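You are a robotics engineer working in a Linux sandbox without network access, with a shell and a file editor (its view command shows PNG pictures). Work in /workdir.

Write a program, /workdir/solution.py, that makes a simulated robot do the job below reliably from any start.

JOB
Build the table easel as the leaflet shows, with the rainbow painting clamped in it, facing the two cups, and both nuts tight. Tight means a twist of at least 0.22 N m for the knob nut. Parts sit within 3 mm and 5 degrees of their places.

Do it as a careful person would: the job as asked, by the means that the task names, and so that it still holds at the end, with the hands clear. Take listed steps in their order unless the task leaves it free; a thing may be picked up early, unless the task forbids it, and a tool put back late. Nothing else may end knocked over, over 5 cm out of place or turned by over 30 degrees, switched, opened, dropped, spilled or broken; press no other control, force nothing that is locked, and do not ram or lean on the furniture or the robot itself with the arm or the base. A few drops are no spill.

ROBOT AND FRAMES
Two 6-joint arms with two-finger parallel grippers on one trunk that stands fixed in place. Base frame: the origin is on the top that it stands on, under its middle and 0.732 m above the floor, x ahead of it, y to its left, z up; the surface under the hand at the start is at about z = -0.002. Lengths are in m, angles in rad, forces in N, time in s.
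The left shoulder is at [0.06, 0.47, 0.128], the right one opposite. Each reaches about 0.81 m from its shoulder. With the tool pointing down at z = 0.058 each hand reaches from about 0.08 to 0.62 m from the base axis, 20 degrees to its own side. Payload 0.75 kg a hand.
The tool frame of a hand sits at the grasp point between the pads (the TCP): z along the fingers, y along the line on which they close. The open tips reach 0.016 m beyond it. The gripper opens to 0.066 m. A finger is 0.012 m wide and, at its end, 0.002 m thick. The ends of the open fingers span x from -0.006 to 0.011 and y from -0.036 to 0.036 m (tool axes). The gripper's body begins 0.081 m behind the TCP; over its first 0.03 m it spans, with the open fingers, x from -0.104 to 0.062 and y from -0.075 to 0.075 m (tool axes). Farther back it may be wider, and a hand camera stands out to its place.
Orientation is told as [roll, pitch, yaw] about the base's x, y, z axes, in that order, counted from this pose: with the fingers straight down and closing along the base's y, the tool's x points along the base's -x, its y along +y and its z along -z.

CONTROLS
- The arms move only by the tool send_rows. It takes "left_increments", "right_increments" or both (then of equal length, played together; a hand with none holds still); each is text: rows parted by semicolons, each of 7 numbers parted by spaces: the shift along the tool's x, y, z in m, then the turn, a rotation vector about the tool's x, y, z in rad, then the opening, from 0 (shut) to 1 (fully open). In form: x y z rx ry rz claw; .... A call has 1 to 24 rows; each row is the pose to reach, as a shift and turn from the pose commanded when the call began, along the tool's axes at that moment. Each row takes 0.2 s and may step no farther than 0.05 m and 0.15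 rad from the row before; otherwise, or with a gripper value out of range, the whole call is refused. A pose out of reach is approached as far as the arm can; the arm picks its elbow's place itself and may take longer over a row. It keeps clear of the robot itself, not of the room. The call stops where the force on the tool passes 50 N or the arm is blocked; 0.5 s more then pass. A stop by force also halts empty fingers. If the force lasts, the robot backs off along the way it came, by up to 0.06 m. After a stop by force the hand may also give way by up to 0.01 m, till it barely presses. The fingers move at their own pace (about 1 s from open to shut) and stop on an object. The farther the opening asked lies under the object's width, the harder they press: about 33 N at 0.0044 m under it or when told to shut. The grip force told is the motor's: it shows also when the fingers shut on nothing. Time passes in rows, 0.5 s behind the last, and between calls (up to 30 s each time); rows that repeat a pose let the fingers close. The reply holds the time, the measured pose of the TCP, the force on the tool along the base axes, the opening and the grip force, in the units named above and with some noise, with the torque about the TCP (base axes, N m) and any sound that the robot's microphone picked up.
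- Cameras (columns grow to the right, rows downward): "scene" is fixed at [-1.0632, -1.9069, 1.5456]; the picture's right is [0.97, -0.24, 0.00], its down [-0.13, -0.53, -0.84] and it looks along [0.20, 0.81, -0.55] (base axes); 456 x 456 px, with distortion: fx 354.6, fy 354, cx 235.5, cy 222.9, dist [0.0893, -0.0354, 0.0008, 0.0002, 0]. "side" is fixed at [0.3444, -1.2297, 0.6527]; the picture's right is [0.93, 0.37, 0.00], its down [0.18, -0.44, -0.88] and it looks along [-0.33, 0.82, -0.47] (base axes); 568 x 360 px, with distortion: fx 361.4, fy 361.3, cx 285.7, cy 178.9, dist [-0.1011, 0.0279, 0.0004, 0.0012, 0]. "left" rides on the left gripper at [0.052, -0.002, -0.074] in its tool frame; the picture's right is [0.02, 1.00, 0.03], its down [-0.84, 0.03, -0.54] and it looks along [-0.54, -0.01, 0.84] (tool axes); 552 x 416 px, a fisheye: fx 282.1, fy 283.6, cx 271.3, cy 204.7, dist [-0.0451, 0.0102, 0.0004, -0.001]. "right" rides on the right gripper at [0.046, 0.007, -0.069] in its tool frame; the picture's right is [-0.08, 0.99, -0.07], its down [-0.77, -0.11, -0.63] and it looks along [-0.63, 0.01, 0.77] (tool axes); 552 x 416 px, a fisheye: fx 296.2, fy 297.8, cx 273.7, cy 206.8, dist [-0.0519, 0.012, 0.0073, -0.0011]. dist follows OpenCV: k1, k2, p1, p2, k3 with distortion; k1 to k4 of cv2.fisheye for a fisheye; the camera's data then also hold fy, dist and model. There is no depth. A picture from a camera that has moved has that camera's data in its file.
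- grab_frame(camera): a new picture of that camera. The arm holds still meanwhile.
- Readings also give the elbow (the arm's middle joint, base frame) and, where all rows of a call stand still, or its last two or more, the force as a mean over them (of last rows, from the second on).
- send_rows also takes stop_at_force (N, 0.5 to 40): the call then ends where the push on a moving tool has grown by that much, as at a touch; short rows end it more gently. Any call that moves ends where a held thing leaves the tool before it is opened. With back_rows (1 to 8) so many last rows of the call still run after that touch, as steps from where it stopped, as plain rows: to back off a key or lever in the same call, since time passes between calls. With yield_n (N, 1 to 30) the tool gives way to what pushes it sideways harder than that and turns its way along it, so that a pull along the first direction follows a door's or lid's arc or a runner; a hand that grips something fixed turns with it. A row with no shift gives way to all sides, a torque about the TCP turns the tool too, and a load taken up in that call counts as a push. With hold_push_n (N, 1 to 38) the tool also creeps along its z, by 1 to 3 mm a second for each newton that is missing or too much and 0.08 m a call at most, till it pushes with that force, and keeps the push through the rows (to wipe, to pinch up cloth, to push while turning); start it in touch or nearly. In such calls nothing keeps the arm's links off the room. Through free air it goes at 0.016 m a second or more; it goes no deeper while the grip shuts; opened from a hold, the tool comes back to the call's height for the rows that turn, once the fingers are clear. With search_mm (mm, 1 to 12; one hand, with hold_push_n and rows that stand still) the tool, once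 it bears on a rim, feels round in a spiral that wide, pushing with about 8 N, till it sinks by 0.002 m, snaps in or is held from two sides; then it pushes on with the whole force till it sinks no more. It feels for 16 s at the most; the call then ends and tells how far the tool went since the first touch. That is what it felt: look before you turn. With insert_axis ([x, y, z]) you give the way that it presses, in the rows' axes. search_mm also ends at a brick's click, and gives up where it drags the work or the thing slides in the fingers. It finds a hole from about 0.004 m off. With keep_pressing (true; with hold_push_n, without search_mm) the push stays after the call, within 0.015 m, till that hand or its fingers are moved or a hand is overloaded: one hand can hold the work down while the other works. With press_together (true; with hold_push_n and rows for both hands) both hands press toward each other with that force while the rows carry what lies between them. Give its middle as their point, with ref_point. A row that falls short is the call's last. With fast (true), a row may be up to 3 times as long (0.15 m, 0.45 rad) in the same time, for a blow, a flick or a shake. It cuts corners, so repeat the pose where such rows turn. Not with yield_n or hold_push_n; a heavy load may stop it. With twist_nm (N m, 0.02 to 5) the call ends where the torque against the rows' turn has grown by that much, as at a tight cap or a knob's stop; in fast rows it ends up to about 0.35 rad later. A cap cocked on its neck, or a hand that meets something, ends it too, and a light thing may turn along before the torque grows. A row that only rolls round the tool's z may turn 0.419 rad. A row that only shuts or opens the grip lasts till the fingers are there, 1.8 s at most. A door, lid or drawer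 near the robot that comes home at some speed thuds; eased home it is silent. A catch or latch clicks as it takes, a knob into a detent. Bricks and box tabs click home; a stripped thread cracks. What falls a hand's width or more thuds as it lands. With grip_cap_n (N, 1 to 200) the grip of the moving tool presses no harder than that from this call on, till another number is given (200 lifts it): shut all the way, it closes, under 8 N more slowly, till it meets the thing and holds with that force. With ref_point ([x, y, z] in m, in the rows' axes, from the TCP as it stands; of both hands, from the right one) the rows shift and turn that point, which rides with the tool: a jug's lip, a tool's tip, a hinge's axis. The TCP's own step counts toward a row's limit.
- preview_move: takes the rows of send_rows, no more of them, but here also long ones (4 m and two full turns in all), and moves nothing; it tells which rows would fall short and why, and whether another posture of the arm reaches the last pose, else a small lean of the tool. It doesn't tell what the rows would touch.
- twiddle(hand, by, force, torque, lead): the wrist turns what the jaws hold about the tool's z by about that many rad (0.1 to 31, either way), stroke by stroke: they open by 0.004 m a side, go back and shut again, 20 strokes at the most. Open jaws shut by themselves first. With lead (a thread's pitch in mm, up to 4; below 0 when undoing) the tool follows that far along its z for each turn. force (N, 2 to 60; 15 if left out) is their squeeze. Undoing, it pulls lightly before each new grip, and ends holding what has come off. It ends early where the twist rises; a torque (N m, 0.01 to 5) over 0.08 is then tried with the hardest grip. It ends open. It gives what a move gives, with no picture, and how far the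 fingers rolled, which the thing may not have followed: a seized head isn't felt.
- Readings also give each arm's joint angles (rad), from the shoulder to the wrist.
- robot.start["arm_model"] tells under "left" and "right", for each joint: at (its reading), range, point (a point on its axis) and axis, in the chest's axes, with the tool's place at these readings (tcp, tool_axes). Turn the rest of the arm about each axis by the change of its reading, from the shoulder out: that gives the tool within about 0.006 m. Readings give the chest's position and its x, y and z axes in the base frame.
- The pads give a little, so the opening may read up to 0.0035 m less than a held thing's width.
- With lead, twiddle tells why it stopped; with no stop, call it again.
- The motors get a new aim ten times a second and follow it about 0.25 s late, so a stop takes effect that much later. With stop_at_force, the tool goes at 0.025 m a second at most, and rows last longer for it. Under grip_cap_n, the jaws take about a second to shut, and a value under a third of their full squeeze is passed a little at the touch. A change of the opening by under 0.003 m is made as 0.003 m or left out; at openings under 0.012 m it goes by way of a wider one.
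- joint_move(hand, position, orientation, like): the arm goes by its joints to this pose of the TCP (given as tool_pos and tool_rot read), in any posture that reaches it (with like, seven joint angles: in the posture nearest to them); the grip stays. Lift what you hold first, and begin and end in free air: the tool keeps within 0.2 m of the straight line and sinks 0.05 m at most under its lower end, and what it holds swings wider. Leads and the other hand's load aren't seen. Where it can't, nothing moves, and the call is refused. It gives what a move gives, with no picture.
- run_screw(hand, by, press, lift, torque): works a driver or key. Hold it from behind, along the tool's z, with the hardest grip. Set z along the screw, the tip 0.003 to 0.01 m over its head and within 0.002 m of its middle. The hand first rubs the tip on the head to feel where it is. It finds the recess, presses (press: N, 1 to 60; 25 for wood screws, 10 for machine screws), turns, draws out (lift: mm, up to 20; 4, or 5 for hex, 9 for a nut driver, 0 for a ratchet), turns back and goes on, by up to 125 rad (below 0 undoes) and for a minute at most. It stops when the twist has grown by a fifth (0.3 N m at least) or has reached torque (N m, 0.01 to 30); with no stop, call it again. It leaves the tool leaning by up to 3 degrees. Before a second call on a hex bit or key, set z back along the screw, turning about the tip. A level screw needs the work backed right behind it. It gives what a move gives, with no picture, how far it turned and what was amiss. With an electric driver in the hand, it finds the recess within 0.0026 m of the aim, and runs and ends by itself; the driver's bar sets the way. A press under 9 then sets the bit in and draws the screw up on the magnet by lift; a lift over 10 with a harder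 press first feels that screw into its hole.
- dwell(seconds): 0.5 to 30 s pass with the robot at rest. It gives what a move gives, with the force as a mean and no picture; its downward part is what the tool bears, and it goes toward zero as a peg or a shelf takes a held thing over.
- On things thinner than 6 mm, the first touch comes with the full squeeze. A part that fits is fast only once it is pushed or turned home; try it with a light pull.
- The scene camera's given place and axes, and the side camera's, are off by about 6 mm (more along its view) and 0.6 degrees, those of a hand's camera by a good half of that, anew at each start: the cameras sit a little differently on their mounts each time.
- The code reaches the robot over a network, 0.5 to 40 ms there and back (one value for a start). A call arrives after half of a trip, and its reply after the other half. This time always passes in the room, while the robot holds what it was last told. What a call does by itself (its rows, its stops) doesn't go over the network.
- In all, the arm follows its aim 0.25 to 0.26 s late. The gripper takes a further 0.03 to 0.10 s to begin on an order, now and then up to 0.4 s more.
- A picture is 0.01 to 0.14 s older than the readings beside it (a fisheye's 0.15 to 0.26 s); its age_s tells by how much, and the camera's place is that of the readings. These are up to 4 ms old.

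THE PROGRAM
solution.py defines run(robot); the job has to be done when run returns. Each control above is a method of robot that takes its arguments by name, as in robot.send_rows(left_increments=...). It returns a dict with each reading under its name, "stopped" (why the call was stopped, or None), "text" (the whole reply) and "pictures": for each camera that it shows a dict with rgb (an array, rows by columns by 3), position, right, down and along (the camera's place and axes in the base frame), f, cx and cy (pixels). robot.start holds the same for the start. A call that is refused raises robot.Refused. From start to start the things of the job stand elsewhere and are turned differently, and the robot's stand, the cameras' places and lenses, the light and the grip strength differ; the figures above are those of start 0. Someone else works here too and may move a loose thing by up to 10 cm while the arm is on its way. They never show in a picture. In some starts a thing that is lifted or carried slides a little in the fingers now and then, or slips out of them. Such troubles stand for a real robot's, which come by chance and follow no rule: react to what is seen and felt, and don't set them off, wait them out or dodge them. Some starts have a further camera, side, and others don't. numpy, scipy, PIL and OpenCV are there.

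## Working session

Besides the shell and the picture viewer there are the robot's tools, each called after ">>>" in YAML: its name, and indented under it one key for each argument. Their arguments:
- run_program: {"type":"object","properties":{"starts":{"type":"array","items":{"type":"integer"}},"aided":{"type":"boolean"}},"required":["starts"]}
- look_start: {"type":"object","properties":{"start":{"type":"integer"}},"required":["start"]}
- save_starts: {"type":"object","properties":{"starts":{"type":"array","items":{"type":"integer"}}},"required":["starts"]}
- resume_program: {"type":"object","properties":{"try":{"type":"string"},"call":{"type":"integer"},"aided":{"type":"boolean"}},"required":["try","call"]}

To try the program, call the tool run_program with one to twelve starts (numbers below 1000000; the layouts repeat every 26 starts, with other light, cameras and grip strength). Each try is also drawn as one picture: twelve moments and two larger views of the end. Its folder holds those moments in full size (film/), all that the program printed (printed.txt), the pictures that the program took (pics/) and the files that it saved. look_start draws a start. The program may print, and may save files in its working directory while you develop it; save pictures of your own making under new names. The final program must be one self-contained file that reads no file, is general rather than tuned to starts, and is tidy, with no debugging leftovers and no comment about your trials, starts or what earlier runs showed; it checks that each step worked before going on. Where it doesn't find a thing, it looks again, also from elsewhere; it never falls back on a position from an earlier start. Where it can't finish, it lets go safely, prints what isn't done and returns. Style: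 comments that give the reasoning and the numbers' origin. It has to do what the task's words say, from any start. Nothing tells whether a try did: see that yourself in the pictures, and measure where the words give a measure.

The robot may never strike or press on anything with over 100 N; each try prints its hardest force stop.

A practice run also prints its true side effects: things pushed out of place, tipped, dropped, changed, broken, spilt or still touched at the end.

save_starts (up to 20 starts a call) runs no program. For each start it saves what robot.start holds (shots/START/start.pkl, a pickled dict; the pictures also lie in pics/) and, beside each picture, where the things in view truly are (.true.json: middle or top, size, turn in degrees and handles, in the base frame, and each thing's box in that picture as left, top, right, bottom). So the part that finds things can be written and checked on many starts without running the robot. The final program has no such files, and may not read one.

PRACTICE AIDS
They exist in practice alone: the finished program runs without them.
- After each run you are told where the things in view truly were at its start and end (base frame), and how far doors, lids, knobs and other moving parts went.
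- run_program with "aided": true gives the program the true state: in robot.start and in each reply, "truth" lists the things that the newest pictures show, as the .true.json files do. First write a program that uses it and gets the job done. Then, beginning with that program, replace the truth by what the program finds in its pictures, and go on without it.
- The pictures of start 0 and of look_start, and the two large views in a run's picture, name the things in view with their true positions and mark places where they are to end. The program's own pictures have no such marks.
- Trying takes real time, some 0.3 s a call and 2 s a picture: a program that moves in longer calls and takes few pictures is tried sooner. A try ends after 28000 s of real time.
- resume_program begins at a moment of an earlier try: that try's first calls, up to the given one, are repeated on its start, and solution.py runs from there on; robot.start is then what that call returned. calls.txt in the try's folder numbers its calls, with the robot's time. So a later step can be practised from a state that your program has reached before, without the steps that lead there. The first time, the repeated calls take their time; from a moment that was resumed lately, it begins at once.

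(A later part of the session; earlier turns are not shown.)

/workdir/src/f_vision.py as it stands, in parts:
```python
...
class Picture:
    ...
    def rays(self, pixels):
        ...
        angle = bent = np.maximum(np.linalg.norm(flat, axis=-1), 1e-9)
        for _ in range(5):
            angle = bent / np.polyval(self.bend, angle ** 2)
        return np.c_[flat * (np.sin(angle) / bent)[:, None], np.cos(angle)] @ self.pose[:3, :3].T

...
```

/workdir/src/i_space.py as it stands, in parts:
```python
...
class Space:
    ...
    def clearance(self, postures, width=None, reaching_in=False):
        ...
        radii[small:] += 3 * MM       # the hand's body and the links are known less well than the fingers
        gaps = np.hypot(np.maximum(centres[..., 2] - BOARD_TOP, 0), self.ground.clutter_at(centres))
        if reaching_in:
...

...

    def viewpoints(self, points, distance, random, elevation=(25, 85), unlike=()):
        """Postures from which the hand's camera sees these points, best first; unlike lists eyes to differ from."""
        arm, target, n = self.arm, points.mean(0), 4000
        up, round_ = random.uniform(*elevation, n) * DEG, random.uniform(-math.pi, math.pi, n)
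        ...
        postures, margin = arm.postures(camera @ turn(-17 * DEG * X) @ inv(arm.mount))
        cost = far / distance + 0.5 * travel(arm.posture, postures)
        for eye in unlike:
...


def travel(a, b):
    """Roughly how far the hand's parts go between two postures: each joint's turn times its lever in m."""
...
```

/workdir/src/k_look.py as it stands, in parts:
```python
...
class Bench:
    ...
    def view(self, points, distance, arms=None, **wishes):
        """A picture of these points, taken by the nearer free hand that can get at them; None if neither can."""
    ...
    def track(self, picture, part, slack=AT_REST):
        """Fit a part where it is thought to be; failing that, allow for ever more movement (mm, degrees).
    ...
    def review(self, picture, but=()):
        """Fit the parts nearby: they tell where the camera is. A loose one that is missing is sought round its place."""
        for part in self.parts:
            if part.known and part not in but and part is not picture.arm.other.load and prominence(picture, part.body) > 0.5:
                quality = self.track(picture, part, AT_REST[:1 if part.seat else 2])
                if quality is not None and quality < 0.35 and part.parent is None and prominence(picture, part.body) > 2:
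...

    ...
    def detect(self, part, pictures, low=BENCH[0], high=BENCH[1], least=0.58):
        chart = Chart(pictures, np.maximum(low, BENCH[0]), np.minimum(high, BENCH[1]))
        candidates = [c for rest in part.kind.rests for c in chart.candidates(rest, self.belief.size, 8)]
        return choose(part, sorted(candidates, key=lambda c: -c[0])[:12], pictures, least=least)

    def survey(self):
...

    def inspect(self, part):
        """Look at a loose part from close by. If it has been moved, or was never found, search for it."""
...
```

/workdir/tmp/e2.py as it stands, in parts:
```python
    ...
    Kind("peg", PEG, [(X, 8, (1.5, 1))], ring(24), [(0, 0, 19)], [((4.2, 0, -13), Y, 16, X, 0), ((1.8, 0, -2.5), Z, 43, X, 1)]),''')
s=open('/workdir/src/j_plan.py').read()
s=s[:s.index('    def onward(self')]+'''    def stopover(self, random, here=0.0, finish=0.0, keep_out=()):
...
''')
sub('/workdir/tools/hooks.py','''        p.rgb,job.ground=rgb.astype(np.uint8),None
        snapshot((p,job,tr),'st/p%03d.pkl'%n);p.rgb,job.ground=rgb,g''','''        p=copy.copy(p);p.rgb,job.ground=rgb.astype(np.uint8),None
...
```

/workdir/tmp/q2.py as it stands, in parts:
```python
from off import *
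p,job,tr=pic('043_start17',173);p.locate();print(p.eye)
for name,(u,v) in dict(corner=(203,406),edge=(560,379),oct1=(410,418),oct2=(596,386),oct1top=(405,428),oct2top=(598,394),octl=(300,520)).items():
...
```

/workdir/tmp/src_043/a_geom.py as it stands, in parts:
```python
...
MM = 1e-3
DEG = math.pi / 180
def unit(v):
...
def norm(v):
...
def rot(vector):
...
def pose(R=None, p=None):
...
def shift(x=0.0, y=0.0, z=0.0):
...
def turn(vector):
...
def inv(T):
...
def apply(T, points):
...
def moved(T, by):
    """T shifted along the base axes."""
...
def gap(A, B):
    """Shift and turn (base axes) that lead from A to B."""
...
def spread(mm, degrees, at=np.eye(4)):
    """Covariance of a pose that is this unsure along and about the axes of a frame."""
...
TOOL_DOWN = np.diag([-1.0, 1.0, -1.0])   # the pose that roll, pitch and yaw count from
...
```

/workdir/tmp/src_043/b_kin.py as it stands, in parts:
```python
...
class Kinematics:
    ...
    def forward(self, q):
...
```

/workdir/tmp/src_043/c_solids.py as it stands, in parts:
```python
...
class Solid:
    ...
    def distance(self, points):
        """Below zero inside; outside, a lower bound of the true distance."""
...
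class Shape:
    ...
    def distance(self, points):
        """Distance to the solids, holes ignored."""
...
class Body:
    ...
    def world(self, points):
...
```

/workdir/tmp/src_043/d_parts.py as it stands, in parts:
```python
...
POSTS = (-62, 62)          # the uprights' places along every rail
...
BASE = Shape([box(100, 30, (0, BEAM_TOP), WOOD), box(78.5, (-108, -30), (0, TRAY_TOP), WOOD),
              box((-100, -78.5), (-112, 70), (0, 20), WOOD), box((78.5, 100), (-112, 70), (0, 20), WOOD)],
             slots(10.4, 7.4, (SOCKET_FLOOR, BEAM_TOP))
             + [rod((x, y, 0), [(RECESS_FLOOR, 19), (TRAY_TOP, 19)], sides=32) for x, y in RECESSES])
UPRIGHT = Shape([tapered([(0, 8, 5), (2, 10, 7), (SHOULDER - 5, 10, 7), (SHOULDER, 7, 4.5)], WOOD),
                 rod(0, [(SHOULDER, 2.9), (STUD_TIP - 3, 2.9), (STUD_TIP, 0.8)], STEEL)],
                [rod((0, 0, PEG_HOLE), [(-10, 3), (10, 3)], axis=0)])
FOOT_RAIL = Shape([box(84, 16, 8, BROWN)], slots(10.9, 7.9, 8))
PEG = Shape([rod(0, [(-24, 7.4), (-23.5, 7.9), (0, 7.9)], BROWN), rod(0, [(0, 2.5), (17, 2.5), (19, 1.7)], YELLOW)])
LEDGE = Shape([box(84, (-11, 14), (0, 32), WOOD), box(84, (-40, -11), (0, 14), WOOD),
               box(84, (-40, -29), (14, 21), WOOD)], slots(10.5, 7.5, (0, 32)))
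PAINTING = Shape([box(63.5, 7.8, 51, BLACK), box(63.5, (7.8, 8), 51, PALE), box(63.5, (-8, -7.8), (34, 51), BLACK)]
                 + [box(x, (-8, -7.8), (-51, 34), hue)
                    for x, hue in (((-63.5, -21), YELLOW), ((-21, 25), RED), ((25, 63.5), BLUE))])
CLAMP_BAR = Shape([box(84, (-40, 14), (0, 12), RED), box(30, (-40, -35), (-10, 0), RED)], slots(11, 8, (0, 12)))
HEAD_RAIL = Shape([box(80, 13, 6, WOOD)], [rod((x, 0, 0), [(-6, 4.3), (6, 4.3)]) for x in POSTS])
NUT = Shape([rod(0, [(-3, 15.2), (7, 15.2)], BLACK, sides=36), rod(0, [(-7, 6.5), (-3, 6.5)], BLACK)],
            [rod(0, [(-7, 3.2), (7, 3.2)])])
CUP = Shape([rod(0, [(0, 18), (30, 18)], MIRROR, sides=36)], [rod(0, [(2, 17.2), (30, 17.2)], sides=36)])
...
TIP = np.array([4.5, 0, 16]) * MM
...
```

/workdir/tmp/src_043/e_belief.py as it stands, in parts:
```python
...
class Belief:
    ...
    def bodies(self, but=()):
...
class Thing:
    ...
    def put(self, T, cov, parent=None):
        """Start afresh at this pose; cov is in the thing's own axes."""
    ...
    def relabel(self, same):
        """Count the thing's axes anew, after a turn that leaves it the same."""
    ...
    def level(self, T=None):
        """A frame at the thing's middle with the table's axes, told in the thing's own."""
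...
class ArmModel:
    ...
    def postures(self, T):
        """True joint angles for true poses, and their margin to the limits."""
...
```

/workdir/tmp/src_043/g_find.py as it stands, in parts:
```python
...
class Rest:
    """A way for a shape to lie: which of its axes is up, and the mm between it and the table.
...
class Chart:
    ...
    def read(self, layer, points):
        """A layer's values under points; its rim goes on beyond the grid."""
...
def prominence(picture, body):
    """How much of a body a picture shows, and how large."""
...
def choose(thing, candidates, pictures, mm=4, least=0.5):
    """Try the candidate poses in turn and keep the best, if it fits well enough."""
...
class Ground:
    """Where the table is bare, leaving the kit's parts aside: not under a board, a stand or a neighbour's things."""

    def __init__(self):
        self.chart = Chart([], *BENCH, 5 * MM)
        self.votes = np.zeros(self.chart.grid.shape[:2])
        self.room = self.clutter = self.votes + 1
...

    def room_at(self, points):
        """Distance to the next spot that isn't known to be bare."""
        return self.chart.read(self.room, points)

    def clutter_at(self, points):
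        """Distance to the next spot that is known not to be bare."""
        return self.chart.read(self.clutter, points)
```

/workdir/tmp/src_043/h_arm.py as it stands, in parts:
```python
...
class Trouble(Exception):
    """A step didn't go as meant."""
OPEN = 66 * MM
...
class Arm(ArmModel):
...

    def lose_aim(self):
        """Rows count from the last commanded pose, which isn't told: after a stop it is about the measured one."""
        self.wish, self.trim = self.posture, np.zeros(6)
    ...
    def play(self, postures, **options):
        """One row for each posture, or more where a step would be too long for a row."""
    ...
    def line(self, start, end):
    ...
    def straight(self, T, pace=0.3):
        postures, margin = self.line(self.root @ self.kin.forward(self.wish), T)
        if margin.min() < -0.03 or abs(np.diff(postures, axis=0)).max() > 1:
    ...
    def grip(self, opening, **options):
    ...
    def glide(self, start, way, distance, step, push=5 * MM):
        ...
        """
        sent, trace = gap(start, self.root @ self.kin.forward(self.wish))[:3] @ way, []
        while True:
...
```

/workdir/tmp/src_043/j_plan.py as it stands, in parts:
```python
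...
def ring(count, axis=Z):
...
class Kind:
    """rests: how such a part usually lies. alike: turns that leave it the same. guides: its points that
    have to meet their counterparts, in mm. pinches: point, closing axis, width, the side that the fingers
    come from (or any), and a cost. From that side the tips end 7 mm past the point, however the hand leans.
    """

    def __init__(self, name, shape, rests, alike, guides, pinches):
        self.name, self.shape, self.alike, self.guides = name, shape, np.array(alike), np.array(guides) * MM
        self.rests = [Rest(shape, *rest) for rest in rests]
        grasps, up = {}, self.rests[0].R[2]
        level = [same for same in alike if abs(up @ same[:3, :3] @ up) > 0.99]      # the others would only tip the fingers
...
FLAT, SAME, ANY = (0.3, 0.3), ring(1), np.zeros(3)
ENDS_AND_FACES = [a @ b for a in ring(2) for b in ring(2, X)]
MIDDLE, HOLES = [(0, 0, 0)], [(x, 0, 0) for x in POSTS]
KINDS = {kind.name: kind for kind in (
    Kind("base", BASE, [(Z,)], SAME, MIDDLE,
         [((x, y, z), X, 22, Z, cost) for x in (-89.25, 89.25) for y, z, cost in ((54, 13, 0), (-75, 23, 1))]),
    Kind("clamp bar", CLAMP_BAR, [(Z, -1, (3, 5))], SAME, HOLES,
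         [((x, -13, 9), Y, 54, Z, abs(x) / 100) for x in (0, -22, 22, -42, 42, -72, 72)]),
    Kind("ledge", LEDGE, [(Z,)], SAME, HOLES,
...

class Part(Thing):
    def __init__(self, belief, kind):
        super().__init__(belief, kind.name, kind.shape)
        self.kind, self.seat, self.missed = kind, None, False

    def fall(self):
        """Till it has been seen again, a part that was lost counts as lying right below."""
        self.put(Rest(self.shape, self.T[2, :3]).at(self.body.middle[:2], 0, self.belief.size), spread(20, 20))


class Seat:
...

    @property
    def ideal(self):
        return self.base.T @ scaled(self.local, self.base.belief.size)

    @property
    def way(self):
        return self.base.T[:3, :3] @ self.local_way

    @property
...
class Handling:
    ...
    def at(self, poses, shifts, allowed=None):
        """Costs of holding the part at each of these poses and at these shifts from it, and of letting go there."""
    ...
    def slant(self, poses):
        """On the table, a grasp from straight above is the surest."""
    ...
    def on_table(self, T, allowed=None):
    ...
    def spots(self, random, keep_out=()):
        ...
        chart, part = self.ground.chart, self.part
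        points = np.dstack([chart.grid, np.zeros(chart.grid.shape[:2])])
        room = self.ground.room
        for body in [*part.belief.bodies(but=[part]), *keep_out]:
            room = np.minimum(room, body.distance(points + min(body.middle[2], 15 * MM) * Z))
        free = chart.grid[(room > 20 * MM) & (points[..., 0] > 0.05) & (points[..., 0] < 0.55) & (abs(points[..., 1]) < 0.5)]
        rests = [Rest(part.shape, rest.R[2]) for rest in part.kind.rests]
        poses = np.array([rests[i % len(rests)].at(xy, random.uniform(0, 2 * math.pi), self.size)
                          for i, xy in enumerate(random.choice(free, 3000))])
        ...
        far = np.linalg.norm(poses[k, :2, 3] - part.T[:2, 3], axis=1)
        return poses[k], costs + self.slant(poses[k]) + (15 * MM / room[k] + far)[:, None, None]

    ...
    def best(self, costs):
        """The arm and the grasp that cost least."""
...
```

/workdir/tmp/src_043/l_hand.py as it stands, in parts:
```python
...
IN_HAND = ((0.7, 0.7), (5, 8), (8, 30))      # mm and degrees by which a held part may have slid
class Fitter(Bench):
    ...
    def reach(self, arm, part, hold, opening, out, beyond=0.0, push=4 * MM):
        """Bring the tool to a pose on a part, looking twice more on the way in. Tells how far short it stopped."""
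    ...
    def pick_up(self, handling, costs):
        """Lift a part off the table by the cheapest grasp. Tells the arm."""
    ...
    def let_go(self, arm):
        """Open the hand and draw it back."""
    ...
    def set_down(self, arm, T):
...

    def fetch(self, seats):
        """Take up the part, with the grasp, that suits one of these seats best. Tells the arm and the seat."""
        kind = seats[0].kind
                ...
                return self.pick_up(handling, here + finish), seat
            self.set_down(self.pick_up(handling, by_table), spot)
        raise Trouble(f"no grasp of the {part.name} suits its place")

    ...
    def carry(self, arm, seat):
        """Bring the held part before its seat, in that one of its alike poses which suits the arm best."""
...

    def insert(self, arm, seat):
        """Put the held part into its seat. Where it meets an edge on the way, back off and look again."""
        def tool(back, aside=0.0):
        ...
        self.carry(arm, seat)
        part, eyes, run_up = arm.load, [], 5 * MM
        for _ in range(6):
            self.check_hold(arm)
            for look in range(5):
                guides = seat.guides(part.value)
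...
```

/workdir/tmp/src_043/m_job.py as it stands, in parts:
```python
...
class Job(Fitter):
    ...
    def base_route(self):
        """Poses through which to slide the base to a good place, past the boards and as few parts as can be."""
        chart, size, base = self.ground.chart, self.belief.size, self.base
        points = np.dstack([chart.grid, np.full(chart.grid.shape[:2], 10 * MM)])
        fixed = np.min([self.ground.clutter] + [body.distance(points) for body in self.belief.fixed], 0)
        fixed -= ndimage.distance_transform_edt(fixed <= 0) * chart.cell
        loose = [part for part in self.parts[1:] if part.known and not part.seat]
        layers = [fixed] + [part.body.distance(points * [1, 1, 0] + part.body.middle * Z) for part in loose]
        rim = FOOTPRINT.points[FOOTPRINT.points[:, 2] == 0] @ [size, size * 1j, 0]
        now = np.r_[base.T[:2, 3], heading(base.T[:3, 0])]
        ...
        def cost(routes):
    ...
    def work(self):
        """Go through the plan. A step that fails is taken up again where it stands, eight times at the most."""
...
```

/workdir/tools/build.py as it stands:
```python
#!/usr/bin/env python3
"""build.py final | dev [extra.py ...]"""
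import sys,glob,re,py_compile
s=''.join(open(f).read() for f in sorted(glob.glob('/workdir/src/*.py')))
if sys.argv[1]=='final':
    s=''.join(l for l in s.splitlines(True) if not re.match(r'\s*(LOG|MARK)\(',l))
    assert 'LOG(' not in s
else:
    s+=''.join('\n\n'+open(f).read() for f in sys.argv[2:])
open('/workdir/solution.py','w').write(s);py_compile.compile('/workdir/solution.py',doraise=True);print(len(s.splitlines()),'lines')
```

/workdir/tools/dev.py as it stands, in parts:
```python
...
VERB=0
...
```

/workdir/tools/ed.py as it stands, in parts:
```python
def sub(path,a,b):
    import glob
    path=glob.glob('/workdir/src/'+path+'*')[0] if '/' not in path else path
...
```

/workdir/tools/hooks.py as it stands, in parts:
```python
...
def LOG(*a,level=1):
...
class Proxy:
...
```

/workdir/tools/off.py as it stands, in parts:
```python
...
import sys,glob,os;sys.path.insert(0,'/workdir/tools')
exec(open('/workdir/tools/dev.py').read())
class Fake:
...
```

View /workdir/tmp/a.png

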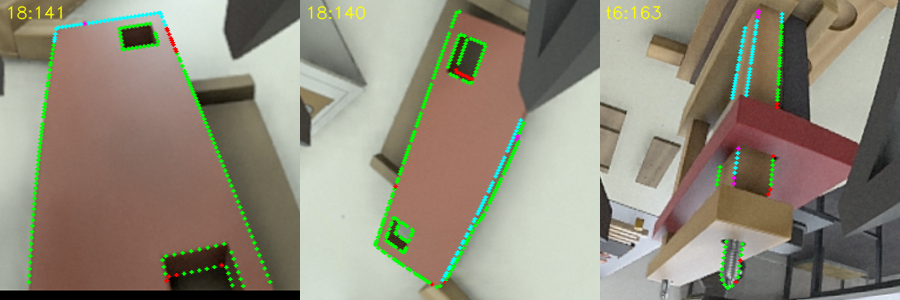

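```bash
cd /workdir && cat > tmp/e1.py <<'E'
from ed import sub
# ---- signed gaps
sub('g_','''    def room_at(self, points):
        """Distance to the next spot that isn't known to be bare."""
        return self.chart.read(self.room, points)

    def clutter_at(self, points):
        """Distance to the next spot that is known not to be bare."""
        return self.chart.read(self.clutter, points)
''','''    def gaps(self, layer, bodies):
        """One of the two layers with bodies added to it; below zero inside whatever is in the way."""
        points = np.dstack([self.chart.grid, 0 * layer])
        layer = np.min([layer] + [body.distance(points + min(body.middle[2], 15 * MM) * Z) for body in bodies], 0)
        return layer - ndimage.distance_transform_edt(layer <= 0) * self.chart.cell
''')
sub('g_','''    """Where the table is bare, leaving the kit's parts aside: not under a board, a stand or a neighbour's things."""
''','''    """Where the table is bare, leaving the kit's parts aside: not under a board, a stand or a neighbour's things.

    room holds the distance to the next spot that isn't known to be bare, clutter to one that is known not to be.
    """
''')
sub('i_',"self.ground.clutter_at(centres)","self.ground.chart.read(self.ground.clutter, centres)")
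sub('m_',"""        points = np.dstack([chart.grid, np.full(chart.grid.shape[:2], 10 * MM)])
        fixed = np.min([self.ground.clutter] + [body.distance(points) for body in self.belief.fixed], 0)
        fixed -= ndimage.distance_transform_edt(fixed <= 0) * chart.cell
        loose = [part for part in self.parts[1:] if part.known and not part.seat]
        layers = [fixed] + [part.body.distance(points * [1, 1, 0] + part.body.middle * Z) for part in loose]
""","""        points = np.dstack([chart.grid, np.zeros(chart.grid.shape[:2])])
        loose = [part for part in self.parts[1:] if part.known and not part.seat]
        layers = [self.ground.gaps(self.ground.clutter, self.belief.fixed)]
        layers += [part.body.distance(points + part.body.middle * Z) for part in loose]
""")
sub('j_',"""        points = np.dstack([chart.grid, np.zeros(chart.grid.shape[:2])])
        room = self.ground.room
        for body in [*part.belief.bodies(but=[part]), *keep_out]:
            room = np.minimum(room, body.distance(points + min(body.middle[2], 15 * MM) * Z))
        free = chart.grid[(room > 20 * MM) & (points[..., 0] > 0.05) & (points[..., 0] < 0.55) & (abs(points[..., 1]) < 0.5)]
        rests = [Rest(part.shape, rest.R[2]) for rest in part.kind.rests]
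""","""        room = self.ground.gaps(self.ground.room, [*part.belief.bodies(but=[part]), *keep_out])
        free = chart.grid[(room > 20 * MM) & (abs(chart.grid - [0.3, 0]) < [0.25, 0.5]).all(2)]
        # It is put on an odd side only where it may have to be turned over, and then at a cost.
        usual = part.kind.rests
        rests = [Rest(part.shape, rest.R[2]) for rest in usual + part.kind.odd * bool(part.parent or part.rests != usual)]
""")
sub('j_',"(15 * MM / room[k] + far)[:, None, None]","(15 * MM / room[k] + far + (k % len(rests) >= len(usual)))[:, None, None]")
# ---- kinds
sub('j_','''    """rests: how such a part usually lies. alike: turns that leave it the same. guides: its points that
    have to meet their counterparts, in mm. pinches: point, closing axis, width, the side that the fingers
    come from (or any), and a cost. From that side the tips end 7 mm past the point, however the hand leans.
    """

    def __init__(self, name, shape, rests, alike, guides, pinches):
        self.name, self.shape, self.alike, self.guides = name, shape, np.array(alike), np.array(guides) * MM
        self.rests = [Rest(shape, *rest) for rest in rests]
''','''    """rests: how such a part usually lies. odd: its other axes that may be up after a fall.
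    alike: turns that leave it the same. guides: its points that have to meet their counterparts, in mm.
    pinches: point, closing axis, width, the side that the fingers come from (or any), and a cost.
    From that side the tips end 7 mm past the point, however the hand leans.
    """

    def __init__(self, name, shape, rests, odd, alike, guides, pinches):
        self.name, self.shape, self.alike, self.guides = name, shape, np.array(alike), np.array(guides) * MM
        self.rests = [Rest(shape, *rest) for rest in rests]
        self.odd = [Rest(shape, up, 0, (1, 2), sum(self.alike[:, :3, :3] @ up @ up > 0.99) % 12) for up in odd]
''')
s=open('src/j_plan.py').read()
a,b=s.index('    Kind("base"'),s.index(')}\n\n\nclass Part')
s=s[:a]+'''    Kind("base", BASE, [(Z,)], [], SAME, MIDDLE,
         [((x, y, z), X, 22, Z, cost) for x in (-89.25, 89.25) for y, z, cost in ((54, 13, 0), (-75, 23, 1))]),
    Kind("clamp bar", CLAMP_BAR, [(Z, -1, (3, 5))], [-Z, Y, -Y, X, -X], SAME, HOLES,
         [((x, -13, 9.5), Y, 54, Z, abs(x) / 100) for x in (0, -22, 22, -42, 42, -72, 72)]
         + [((x, -13, 2.5), Y, 54, -Z, 1) for x in (-72, 72)]
         + [((x, y, 6), Z, 12, np.sign(y) * Y, 1) for x in (-42, 42) for y in (7, -33)]),
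    Kind("ledge", LEDGE, [(Z,)], [-Z, unit((0, -11, -29)), Y, -Y, X, -X], SAME, HOLES,
         [((x, 1.5, 24), Y, 25, Z, abs(x) / 40) for x in (0, -30, 30, -56, 56, -66, 66, -76, 76)]
         + [((x, -13, 6), Y, 54, -Z, 2) for x in (-72, 72)]
         + [((x, y, width / 2), Z, width, np.sign(y) * Y, 2) for x in (0, -76, 76) for y, width in ((7, 32), (-35, 21))]),
    Kind("upright", UPRIGHT, [(X, 14, (4, 3)), (X, 2, (4, 3))], [Y], ring(2), MIDDLE,
         [(2 * side + z * Z, closing, width, side, abs(z - 115) / 50)
          for z in (100, 115, 135, 160) for closing, width, side in ((Y, 14, ANY), (X, 20, Y))]),
    Kind("foot rail", FOOT_RAIL, [(Z, 0, FLAT, 2)], [Y], ENDS_AND_FACES, HOLES,
         [((x, 0, 1.5), Y, 32, Z, x / 60) for x in (0, 30, 56, 66, 76)] + [((0, 4, 0), Z, 16, Y, 0)]),
    Kind("painting", PAINTING, [(Z, 3, (4, 1)), (Y, 2, (3, 4), 2), (-Y, 2, (3, 4))], [-Z, X, -X], SAME,
         [(x, 0, -51) for x in POSTS],
         [((x, 0, z), Y, 16, ANY, abs(x) / 100) for x in (0, -26, 26, -52, 52) for z in (-40, 0, 40) if z or abs(x) > 50]),
    Kind("head rail", HEAD_RAIL, [(Z, 0, FLAT, 2)], [Y], ENDS_AND_FACES, HOLES,
         [((x, 0, 3.3), Y, 26, Z, x / 100) for x in (0, 20, 38)] + [((0, 3, 0), Z, 12, Y, 0)]),
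    Kind("nut", NUT, [(Z, 0, FLAT, 0)], [-Z, X], ring(12), [(0, 0, -7)], [((0, 0, 3), Y, 30, Z, 0), ((0, 0, -2.5), Y, 30, -Z, 1)]),
    Kind("cup", CUP, [(Z, 0, FLAT, 0)], [-Z, X], ring(12), MIDDLE, [((0, 0, 22), Y, 36, ANY, 0), ((0, 0, 14), Y, 36, -Z, 1)]),
    # The tips have to pass a peg's axis, but stay above the rails of its cradle, 5 mm below that.
    # Where the hand has to lean across the cradle, it takes the peg by its ends.
    Kind("peg", PEG, [(X, 8, (1.5, 1)), (X, 0, (1, 1))], [Z], ring(24), [(0, 0, 19)],
         [((4.2, 0, -13), Y, 16, X, 0), ((1.8, 0, -2.5), Z, 43, X, 1)]),
'''+s[b:]
open('src/j_plan.py','w').write(s)
sub('j_','''    def fall(self):
''','''    @property
    def rests(self):
        """The ways in which it may lie, going by what is known."""
        ups = self.kind.alike[:, :3, :3] @ self.T[2, :3]
        return [rest for rest in self.kind.odd if self.known and max(ups @ rest.R[2]) > 0.95] or self.kind.rests

    def fall(self):
''')
sub('j_',"self.kind, self.seat, self.missed = kind, None, False","self.kind, self.seat, self.missed, self.tumbled = kind, None, False, False")
sub('j_',"""spread(20, 20))
""","""spread(20, 20))
        self.tumbled = True
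""")
# ---- looking
sub('k_',"""        candidates = [c for rest in part.kind.rests for c in chart.candidates(rest, self.belief.size, 8)]
        return choose(part, sorted(candidates, key=lambda c: -c[0])[:12], pictures, least=least)
""","""        rests = part.kind.rests + part.kind.odd if part.tumbled else part.rests
        candidates = [c for rest in rests for c in chart.candidates(rest, self.belief.size, 3 + 6 // len(rests))]
        return choose(part, sorted(candidates, key=lambda c: -c[0]), pictures, least=least)
""")
sub('k_',"""            if part.known and part not in but and part is not picture.arm.other.load and prominence(picture, part.body) > 0.5:
""","""            if part.known and not part.tumbled and part not in (*but, picture.arm.other.load) and prominence(picture, part.body) > 0.5:
""")
s=open('src/k_look.py').read()
s=s[:s.index('    def inspect(self, part):')]+'''    def close_up(self, part, elevation=(45, 85), **wishes):
        picture = self.view(part.body.world(part.shape.sparse), 0.1 + part.shape.radius, elevation=elevation, **wishes)
        if picture:
            self.review(picture, but=[part])
        return picture

    def inspect(self, part):
        """Look at a loose part from close by. If it has fallen, has been moved or was never found, search for it."""
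        part.missed, middle = False, part.body.middle
        picture = part.known and not part.tumbled and self.close_up(part)
        if picture:
            # From afar a part's two ends can be mixed up, so other poses get their chance too.
            quality = self.track(picture, part) or 0
            if self.detect(part, [picture], middle[:2] - 0.06, middle[:2] + 0.06, max(0.6, quality + 0.02)) or quality > 0.6:
                return
            LOG("lost", part.name, quality)
        self.search(part)

    def search(self, part):
        """Look round where the part was last, then all over the table."""
        places = [np.array([x, y, 0]) for y in np.linspace(-0.56, 0.56, 6) for x in (0.13, 0.35, 0.57)]
        last = part.body.middle * [1, 1, 0]
        places = [last] * 3 * part.known + sorted(places, key=lambda place: norm(place - last))
        part.tumbled, pictures = True, []
        for place in places:
            patch = place + 0.1 * np.array([[x, y, 0.2] for x in (-1, 0, 1) for y in (-1, 0, 1)])
            picture = self.view(patch, 0.24, elevation=(50, 88), unlike=[p.eye for p in pictures[-2:]])
            if picture:
                pictures = pictures[-2:] + [picture]
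                self.review(picture)
                if self.detect(part, pictures, place[:2] - 0.25, place[:2] + 0.25) and self.identify(part):
                    return
        raise Trouble(f"a {part.name} is nowhere to be seen")

    def identify(self, part):
        """From above, a part looks much the same on several of its sides. Views from lower down tell them apart."""
        pictures, middle = [], part.body.middle[:2]
        for elevation in ((50, 85), (20, 45), (20, 45)):
            pictures += filter(None, [self.close_up(part, elevation, unlike=[picture.eye for picture in pictures])])
        part.tumbled = not self.detect(part, pictures, middle - 0.05, middle + 0.05, 0.6)
        LOG("identified", part.name, not part.tumbled, part.body.middle * 1e3, part.T[2, :3])
        return not part.tumbled
'''
open('src/k_look.py','w').write(s)
# ---- handling
sub('l_','''    def fetch(self, seats):
''','''    def drag(self, part):
        """Slide a part toward more room and easier reach (0.35 m from a shoulder), under the shut fingertips."""
        body, ground = part.body, self.ground
        shifts = self.random.uniform(-0.09, 0.09, (300, 3)) * [1, 1, 0]
        swept = body.world(part.shape.sparse) + np.linspace(0, shifts, 10)[:, :, None]
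        gaps = ground.chart.read(ground.gaps(ground.clutter, self.belief.bodies(but=[part])), swept).min(2)
        out = cdist((body.middle + shifts)[:, :2], [arm.kin.shoulder[:2] for arm in self.arms]).min(1)
        lack = np.maximum(np.minimum(gaps[0], 5 * MM) - gaps.min(0), 0)
        by = shifts[(15 * lack - 2 * np.minimum(gaps[-1], 0.03) + abs(out - 0.35)).argmin()]
        plumb = body.middle * [1, 1, 0] + np.outer(np.arange(0, 0.2, 0.5 * MM), Z)
        top = plumb[body.distance(plumb) < 0][-1]
        tools = np.array([inv(part.T) @ pose(rot(a * Z) @ rot(lean * DEG * X) @ TOOL_DOWN, top + 8 * MM * Z) @ roll @ shift(*-TIP)
                          for a in np.arange(12) * math.pi / 6 for lean in (10, 28, 42, 52) for roll in ring(4)])
        handling = self.handling(part, tools)
        costs = handling.at([part.T, moved(part.T, by)], [0 * Z]).max(0) + handling.slant([part.T])[0]
        arm, k = handling.best(costs + handling.holding)
        LOG("drag", arm.side, part.name, by * 1e3, (part.T @ tools[k])[:3, 2])
        self.reach(arm, part, tools[k], 0.0, Z, 14 * MM)
        part.put(moved(part.T, by), spread((6, 6, 2), (2, 2, 10), part.level()))
        arm.straight(moved(arm.sent, by), 0.2)
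        self.let_go(arm)

    def ways_to_raise(self, part):
        """For each edge of a lying painting that a hand could lift: the cost, the arm, its hold and the painting's poses."""
        half, up = PAINTING.high * self.belief.size, np.sign(part.T[2, 1]) * Y
        for edge in (X, -X, Z, -Z):
            pivot, axis = shift(*-half * (edge + up)), np.cross(edge, up)
            poses = [part.T @ pivot @ turn(a * axis) @ inv(pivot) for a in np.linspace(0, math.acos(part.T[2, :3] @ edge), 21)]
            # Both tips start 3 mm too high: one over the top, the other 2 mm off the edge and 10 mm lower.
            beside, across = half * (edge + up) + (2 * edge - 7 * up) * MM, unit(10 * up - 65 * edge)
            square = np.column_stack([axis, across, np.cross(axis, across)])
            holds = np.array([pose(square @ rot(lean * DEG * Y), beside + OPEN / 2 * across) @ shift(5.5 * MM * np.sign(lean))
                              @ roll @ shift(*-TIP) for lean in (0, -18, 18, -35, 35) for roll in ring(2)])
            handling = self.handling(part, holds, OPEN)
            costs = handling.at(poses[::2], [0 * Z]).max(0) + 3 * handling.slant(poses)[0] + handling.holding
            # The shorter the painting is across the pivot, the less the lift asks of friction.
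            costs += half @ abs(edge) / (10 * MM) + (self.ground.chart.read(self.ground.clutter, apply(part.T, beside)) < 5 * MM)
            LOG("  edge", edge, part.T[:3, :3] @ edge, costs[0], level=2)
            if np.isfinite(costs.min()):
                arm, k = handling.best(costs)
                yield costs.min(), arm, holds[k], poses

    def stand_up(self, part, arm, hold, poses):
        """Tip a lying painting onto an edge, since it is wider than the hand opens.

        One fingertip presses on its top and draws it against the other, which lifts it by friction. For that the
        squeeze has to be about as hard as the press, so the fingers keep on closing, with a capped force.
        """
        LOG("stand up", arm.side, (part.T @ hold)[:3])
        self.reach(arm, part, hold, OPEN, Z, 9 * MM, push=6 * MM)
        hold, press = inv(poses[0]) @ arm.T, gap(arm.T, arm.sent)[:3]
        ahead = unit(gap(poses[0], poses[-1])[:3] * [1, 1, 0])
        lifter = -np.sign(arm.T[:3, 1] @ ahead) * Y
        # Pushing the pivot ahead makes the table's friction help. At the end the arm mustn't be left sprung.
        pushes = np.outer(np.interp(range(21), (0, 2, 10, 17), (0, 9, 9, 3)) * MM, ahead) + np.linspace(1.3 * press, 0.7 * press, 21)
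        part.fall()
        arm.grip(arm.width - 7 * MM, grip_cap_n=12)
        for some in np.split(np.arange(1, 21), 4):
            LOG("  tip", arm.width * 1e3, DEV['reply'][arm.side + '_grasp_force'], DEV['reply'][arm.side + '_contact_force'], gap(arm.T, arm.sent) * 1e3)
            tools = np.array([moved(poses[i] @ hold @ shift(*lifter * (OPEN - arm.width) / 2), pushes[i]) for i in some])
            arm.opening = arm.width - 5 * MM
            arm.play(arm.postures(tools)[0])
        part.put(poses[-1], spread(10, 10))
        self.let_go(arm)

    def fetch(self, seats):
''')
sub('l_',"        for _ in range(5):\n            self.inspect(part)","        for _ in range(6):\n            self.inspect(part)")
sub('l_',"""            self.set_down(self.pick_up(handling, by_table), spot)
        raise""","""            if np.isfinite(by_table.min()) or not np.isfinite(finish.min()):
                self.set_down(self.pick_up(handling, by_table), spot)
            elif kind.name == "painting" and abs(part.T[2, 1]) > 0.7 and (ways := list(self.ways_to_raise(part))):
                self.stand_up(part, *min(ways, key=lambda way: way[0])[1:])
            else:
                self.drag(part)
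        raise""")
sub('l_','''    def insert(self, arm, seat):
''','''    def check_face(self, arm):
        """From behind, the painting looks the same either way up. So the other hand has a look at its face."""
        part, flip = arm.load, turn(math.pi * Y)
        picture = self.close_up(part, (-5, 45), side=-part.T[:3, 1])
        if not picture:
            raise Trouble("no hand finds a place to look at the painting's face from")
        quality = self.track(picture, part, IN_HAND) or 0
        part.relabel(flip)
        if (self.track(picture, part, IN_HAND) or 0) > quality + 0.08:
            raise Trouble("the painting is upside down")
        part.relabel(flip)

    def insert(self, arm, seat):
''')
sub('l_',"""        part, eyes, run_up = arm.load, [], 5 * MM
""","""        part, eyes, run_up = arm.load, [], 5 * MM
        if part.name == "painting":
            self.check_face(arm)
""")
sub('i_','''elevation=(25, 85), unlike=()):
        """Postures from which the hand's camera sees these points, best first; unlike lists eyes to differ from."""
''','''elevation=(25, 85), unlike=(), side=np.zeros(3)):
        """Postures from which the hand's camera sees these points, best first.

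        unlike lists eyes to differ from, and side is a direction to look from.
        """
''')
sub('i_',"cost = far / distance + 0.5 * travel(arm.posture, postures)","cost = far / distance + 0.5 * travel(arm.posture, postures) - 3 * back @ side")
sub('h_','''    def lose_aim(self):
''','''    @property
    def sent(self):
        """Where the tool would be if nothing held it back."""
        return self.root @ self.kin.forward(self.wish)

    def lose_aim(self):
''')
sub('h_',"self.line(self.root @ self.kin.forward(self.wish), T)","self.line(self.sent, T)")
sub('h_',"gap(start, self.root @ self.kin.forward(self.wish))","gap(start, self.sent)")
E
tools/py tmp/e1.py; python3 --version; cat > tmp/q7.py <<'E'
from off import *
print({k:(len(v.pads),[r.turns for r in v.odd]) for k,v in KINDS.items()})
up=Y;edge=Z;axis=np.cross(edge,up);across=unit(10*up-65*edge);sq=np.column_stack([axis,across,np.cross(axis,across)]);print(sq[:,2]@up)
for lean in (-30,30):
  for roll in ring(2):
    T=pose(sq@rot(lean*DEG*Y))@shift(5.5*MM*np.sign(lean))@roll@shift(*-TIP);print(apply(T,[TIP+5.5*MM*X,TIP-5.5*MM*X])@up*1e3)
E
time tools/py tmp/q7.py
```

```text
Python 3.13.15
{'base': (104, []), 'clamp bar': (338, [np.int64(1), np.int64(1), np.int64(1), np.int64(1), np.int64(1)]), 'ledge': (442, [np.int64(1), np.int64(1), np.int64(1), np.int64(1), np.int64(1), np.int64(1)]), 'upright': (400, [np.int64(1)]), 'foot rail': (520, [np.int64(2)]), 'painting': (576, [np.int64(1), np.int64(1), np.int64(1)]), 'head rail': (312, [np.int64(2)]), 'nut': (312, [np.int64(0), np.int64(1)]), 'cup': (444, [np.int64(0), np.int64(1)]), 'peg': (104, [np.int64(0)])}
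-0.9883716976506172
[0.   5.44]
[5.44 0.  ]
[5.44 0.  ]
[0.   5.44]
real	0m0.685s
user	0m0.625s
sys	0m0.035s
```

```bash
cd /workdir && cat > exp/j7.py <<'E'
# fetch one kind only (chosen by the truth), after as little as needed
def TR(name): return [(t['centre'],t['yaw'],t.get('tilt')) for t in DEV['reply'].get('truth') or [] if name in t['name']]
def only(job,name):
    seats=job.steps[name]
    for s in seats: s.hosts=()
    if name=='nut': job.parts.remove(min([p for p in job.parts if p.name=='nut'],key=lambda p:abs(p.T[1,3]))) if sum(p.name=='nut' for p in job.parts)>1 else 0
    arm,seat=job.fetch(seats);job.carry(arm,seat)
    if name=='painting': job.check_face(arm)
    arm.picture();print('holding',TR(name))
def run(robot):
    job=begin(robot)
    try:
        if not RESUME:
            name='painting' if [t for t in TR('paint') if t[2]>40] else 'nut' if [t for t in TR('nut') if norm(np.array(t[0][:2])-[.06,.47])<.15] else 'clamp bar'
            job.plan=job.plan[:3 if name=='painting' else 2]+[(name,partial(Job.only,job,name))]
        job.work();mark('end');print([n for n,_ in job.plan][:1],DEV['calls'])
    except Exception: LOG(traceback.format_exc()[-500:],level=0)
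    flush_pic()
Job.only=only
E
sed -i 's/partial(Job.only,job,name)/partial(job.only,name)/' exp/j7.py
cat > tmp/e1.py <<'E'
from ed import sub
sub('l_',"gap(arm.T, arm.sent) * 1e3)\n            tools","gap(arm.T, arm.sent) * 1e3, TR('paint'))\n            tools")
sub('k_',"part.body.middle * 1e3, part.T[2, :3])","part.body.middle * 1e3, part.T[2, :3], TR(part.name))")
s=open('exp/j7.py').read().split('\n');open('tools/hooks.py','a').write('\n'+s.pop(1)+'\n');open('exp/j7.py','w').write('\n'.join(s))
open('tools/dev.py','a').write("\ndef TR(*a): return ''\n")
E
tools/py tmp/e1.py; python3 tools/build.py dev tools/hooks.py exp/j7.py; cat > tmp/q7.py <<'E'
from off import *
Part.tumbled=False
class Stop(Exception): pass
def reach(*a,**k): raise Stop
Fitter.reach=reach;VERB=1
for r,c,n in(('043_start17',1105,'nut'),('042_start12',918,'clamp bar')):
    job=ck(r,c);job.setbacks=0;part=[p for p in job.parts if p.name==n and not p.seat][0];t=time.time()
    h=job.handling(part);print((h.on_table(part.T)+h.holding).min())
    try: job.drag(part)
    except Stop: print(time.time()-t)
job=ck('043_start17',sorted(int(f[-8:-4]) for f in glob.glob('runs/043_start17/st/c*'))[6]);part=[p for p in job.parts if p.name=='painting'][0]
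r=part.kind.rests[1];r.put(part,r.at(np.array([.48,.3]),1.3,job.belief.size),1,1);t=time.time();print([w[0] for w in job.ways_to_raise(part)],time.time()-t)
print(job.base_route()[1])
E
tools/py tmp/q7.py
```

```text
2661 lines
1.650409094805443
0.6397128105163574
inf
0.42815661430358887
[np.float64(8.529459483070307), np.float64(6.716974262576469)] 0.13022780418395996
[]
```

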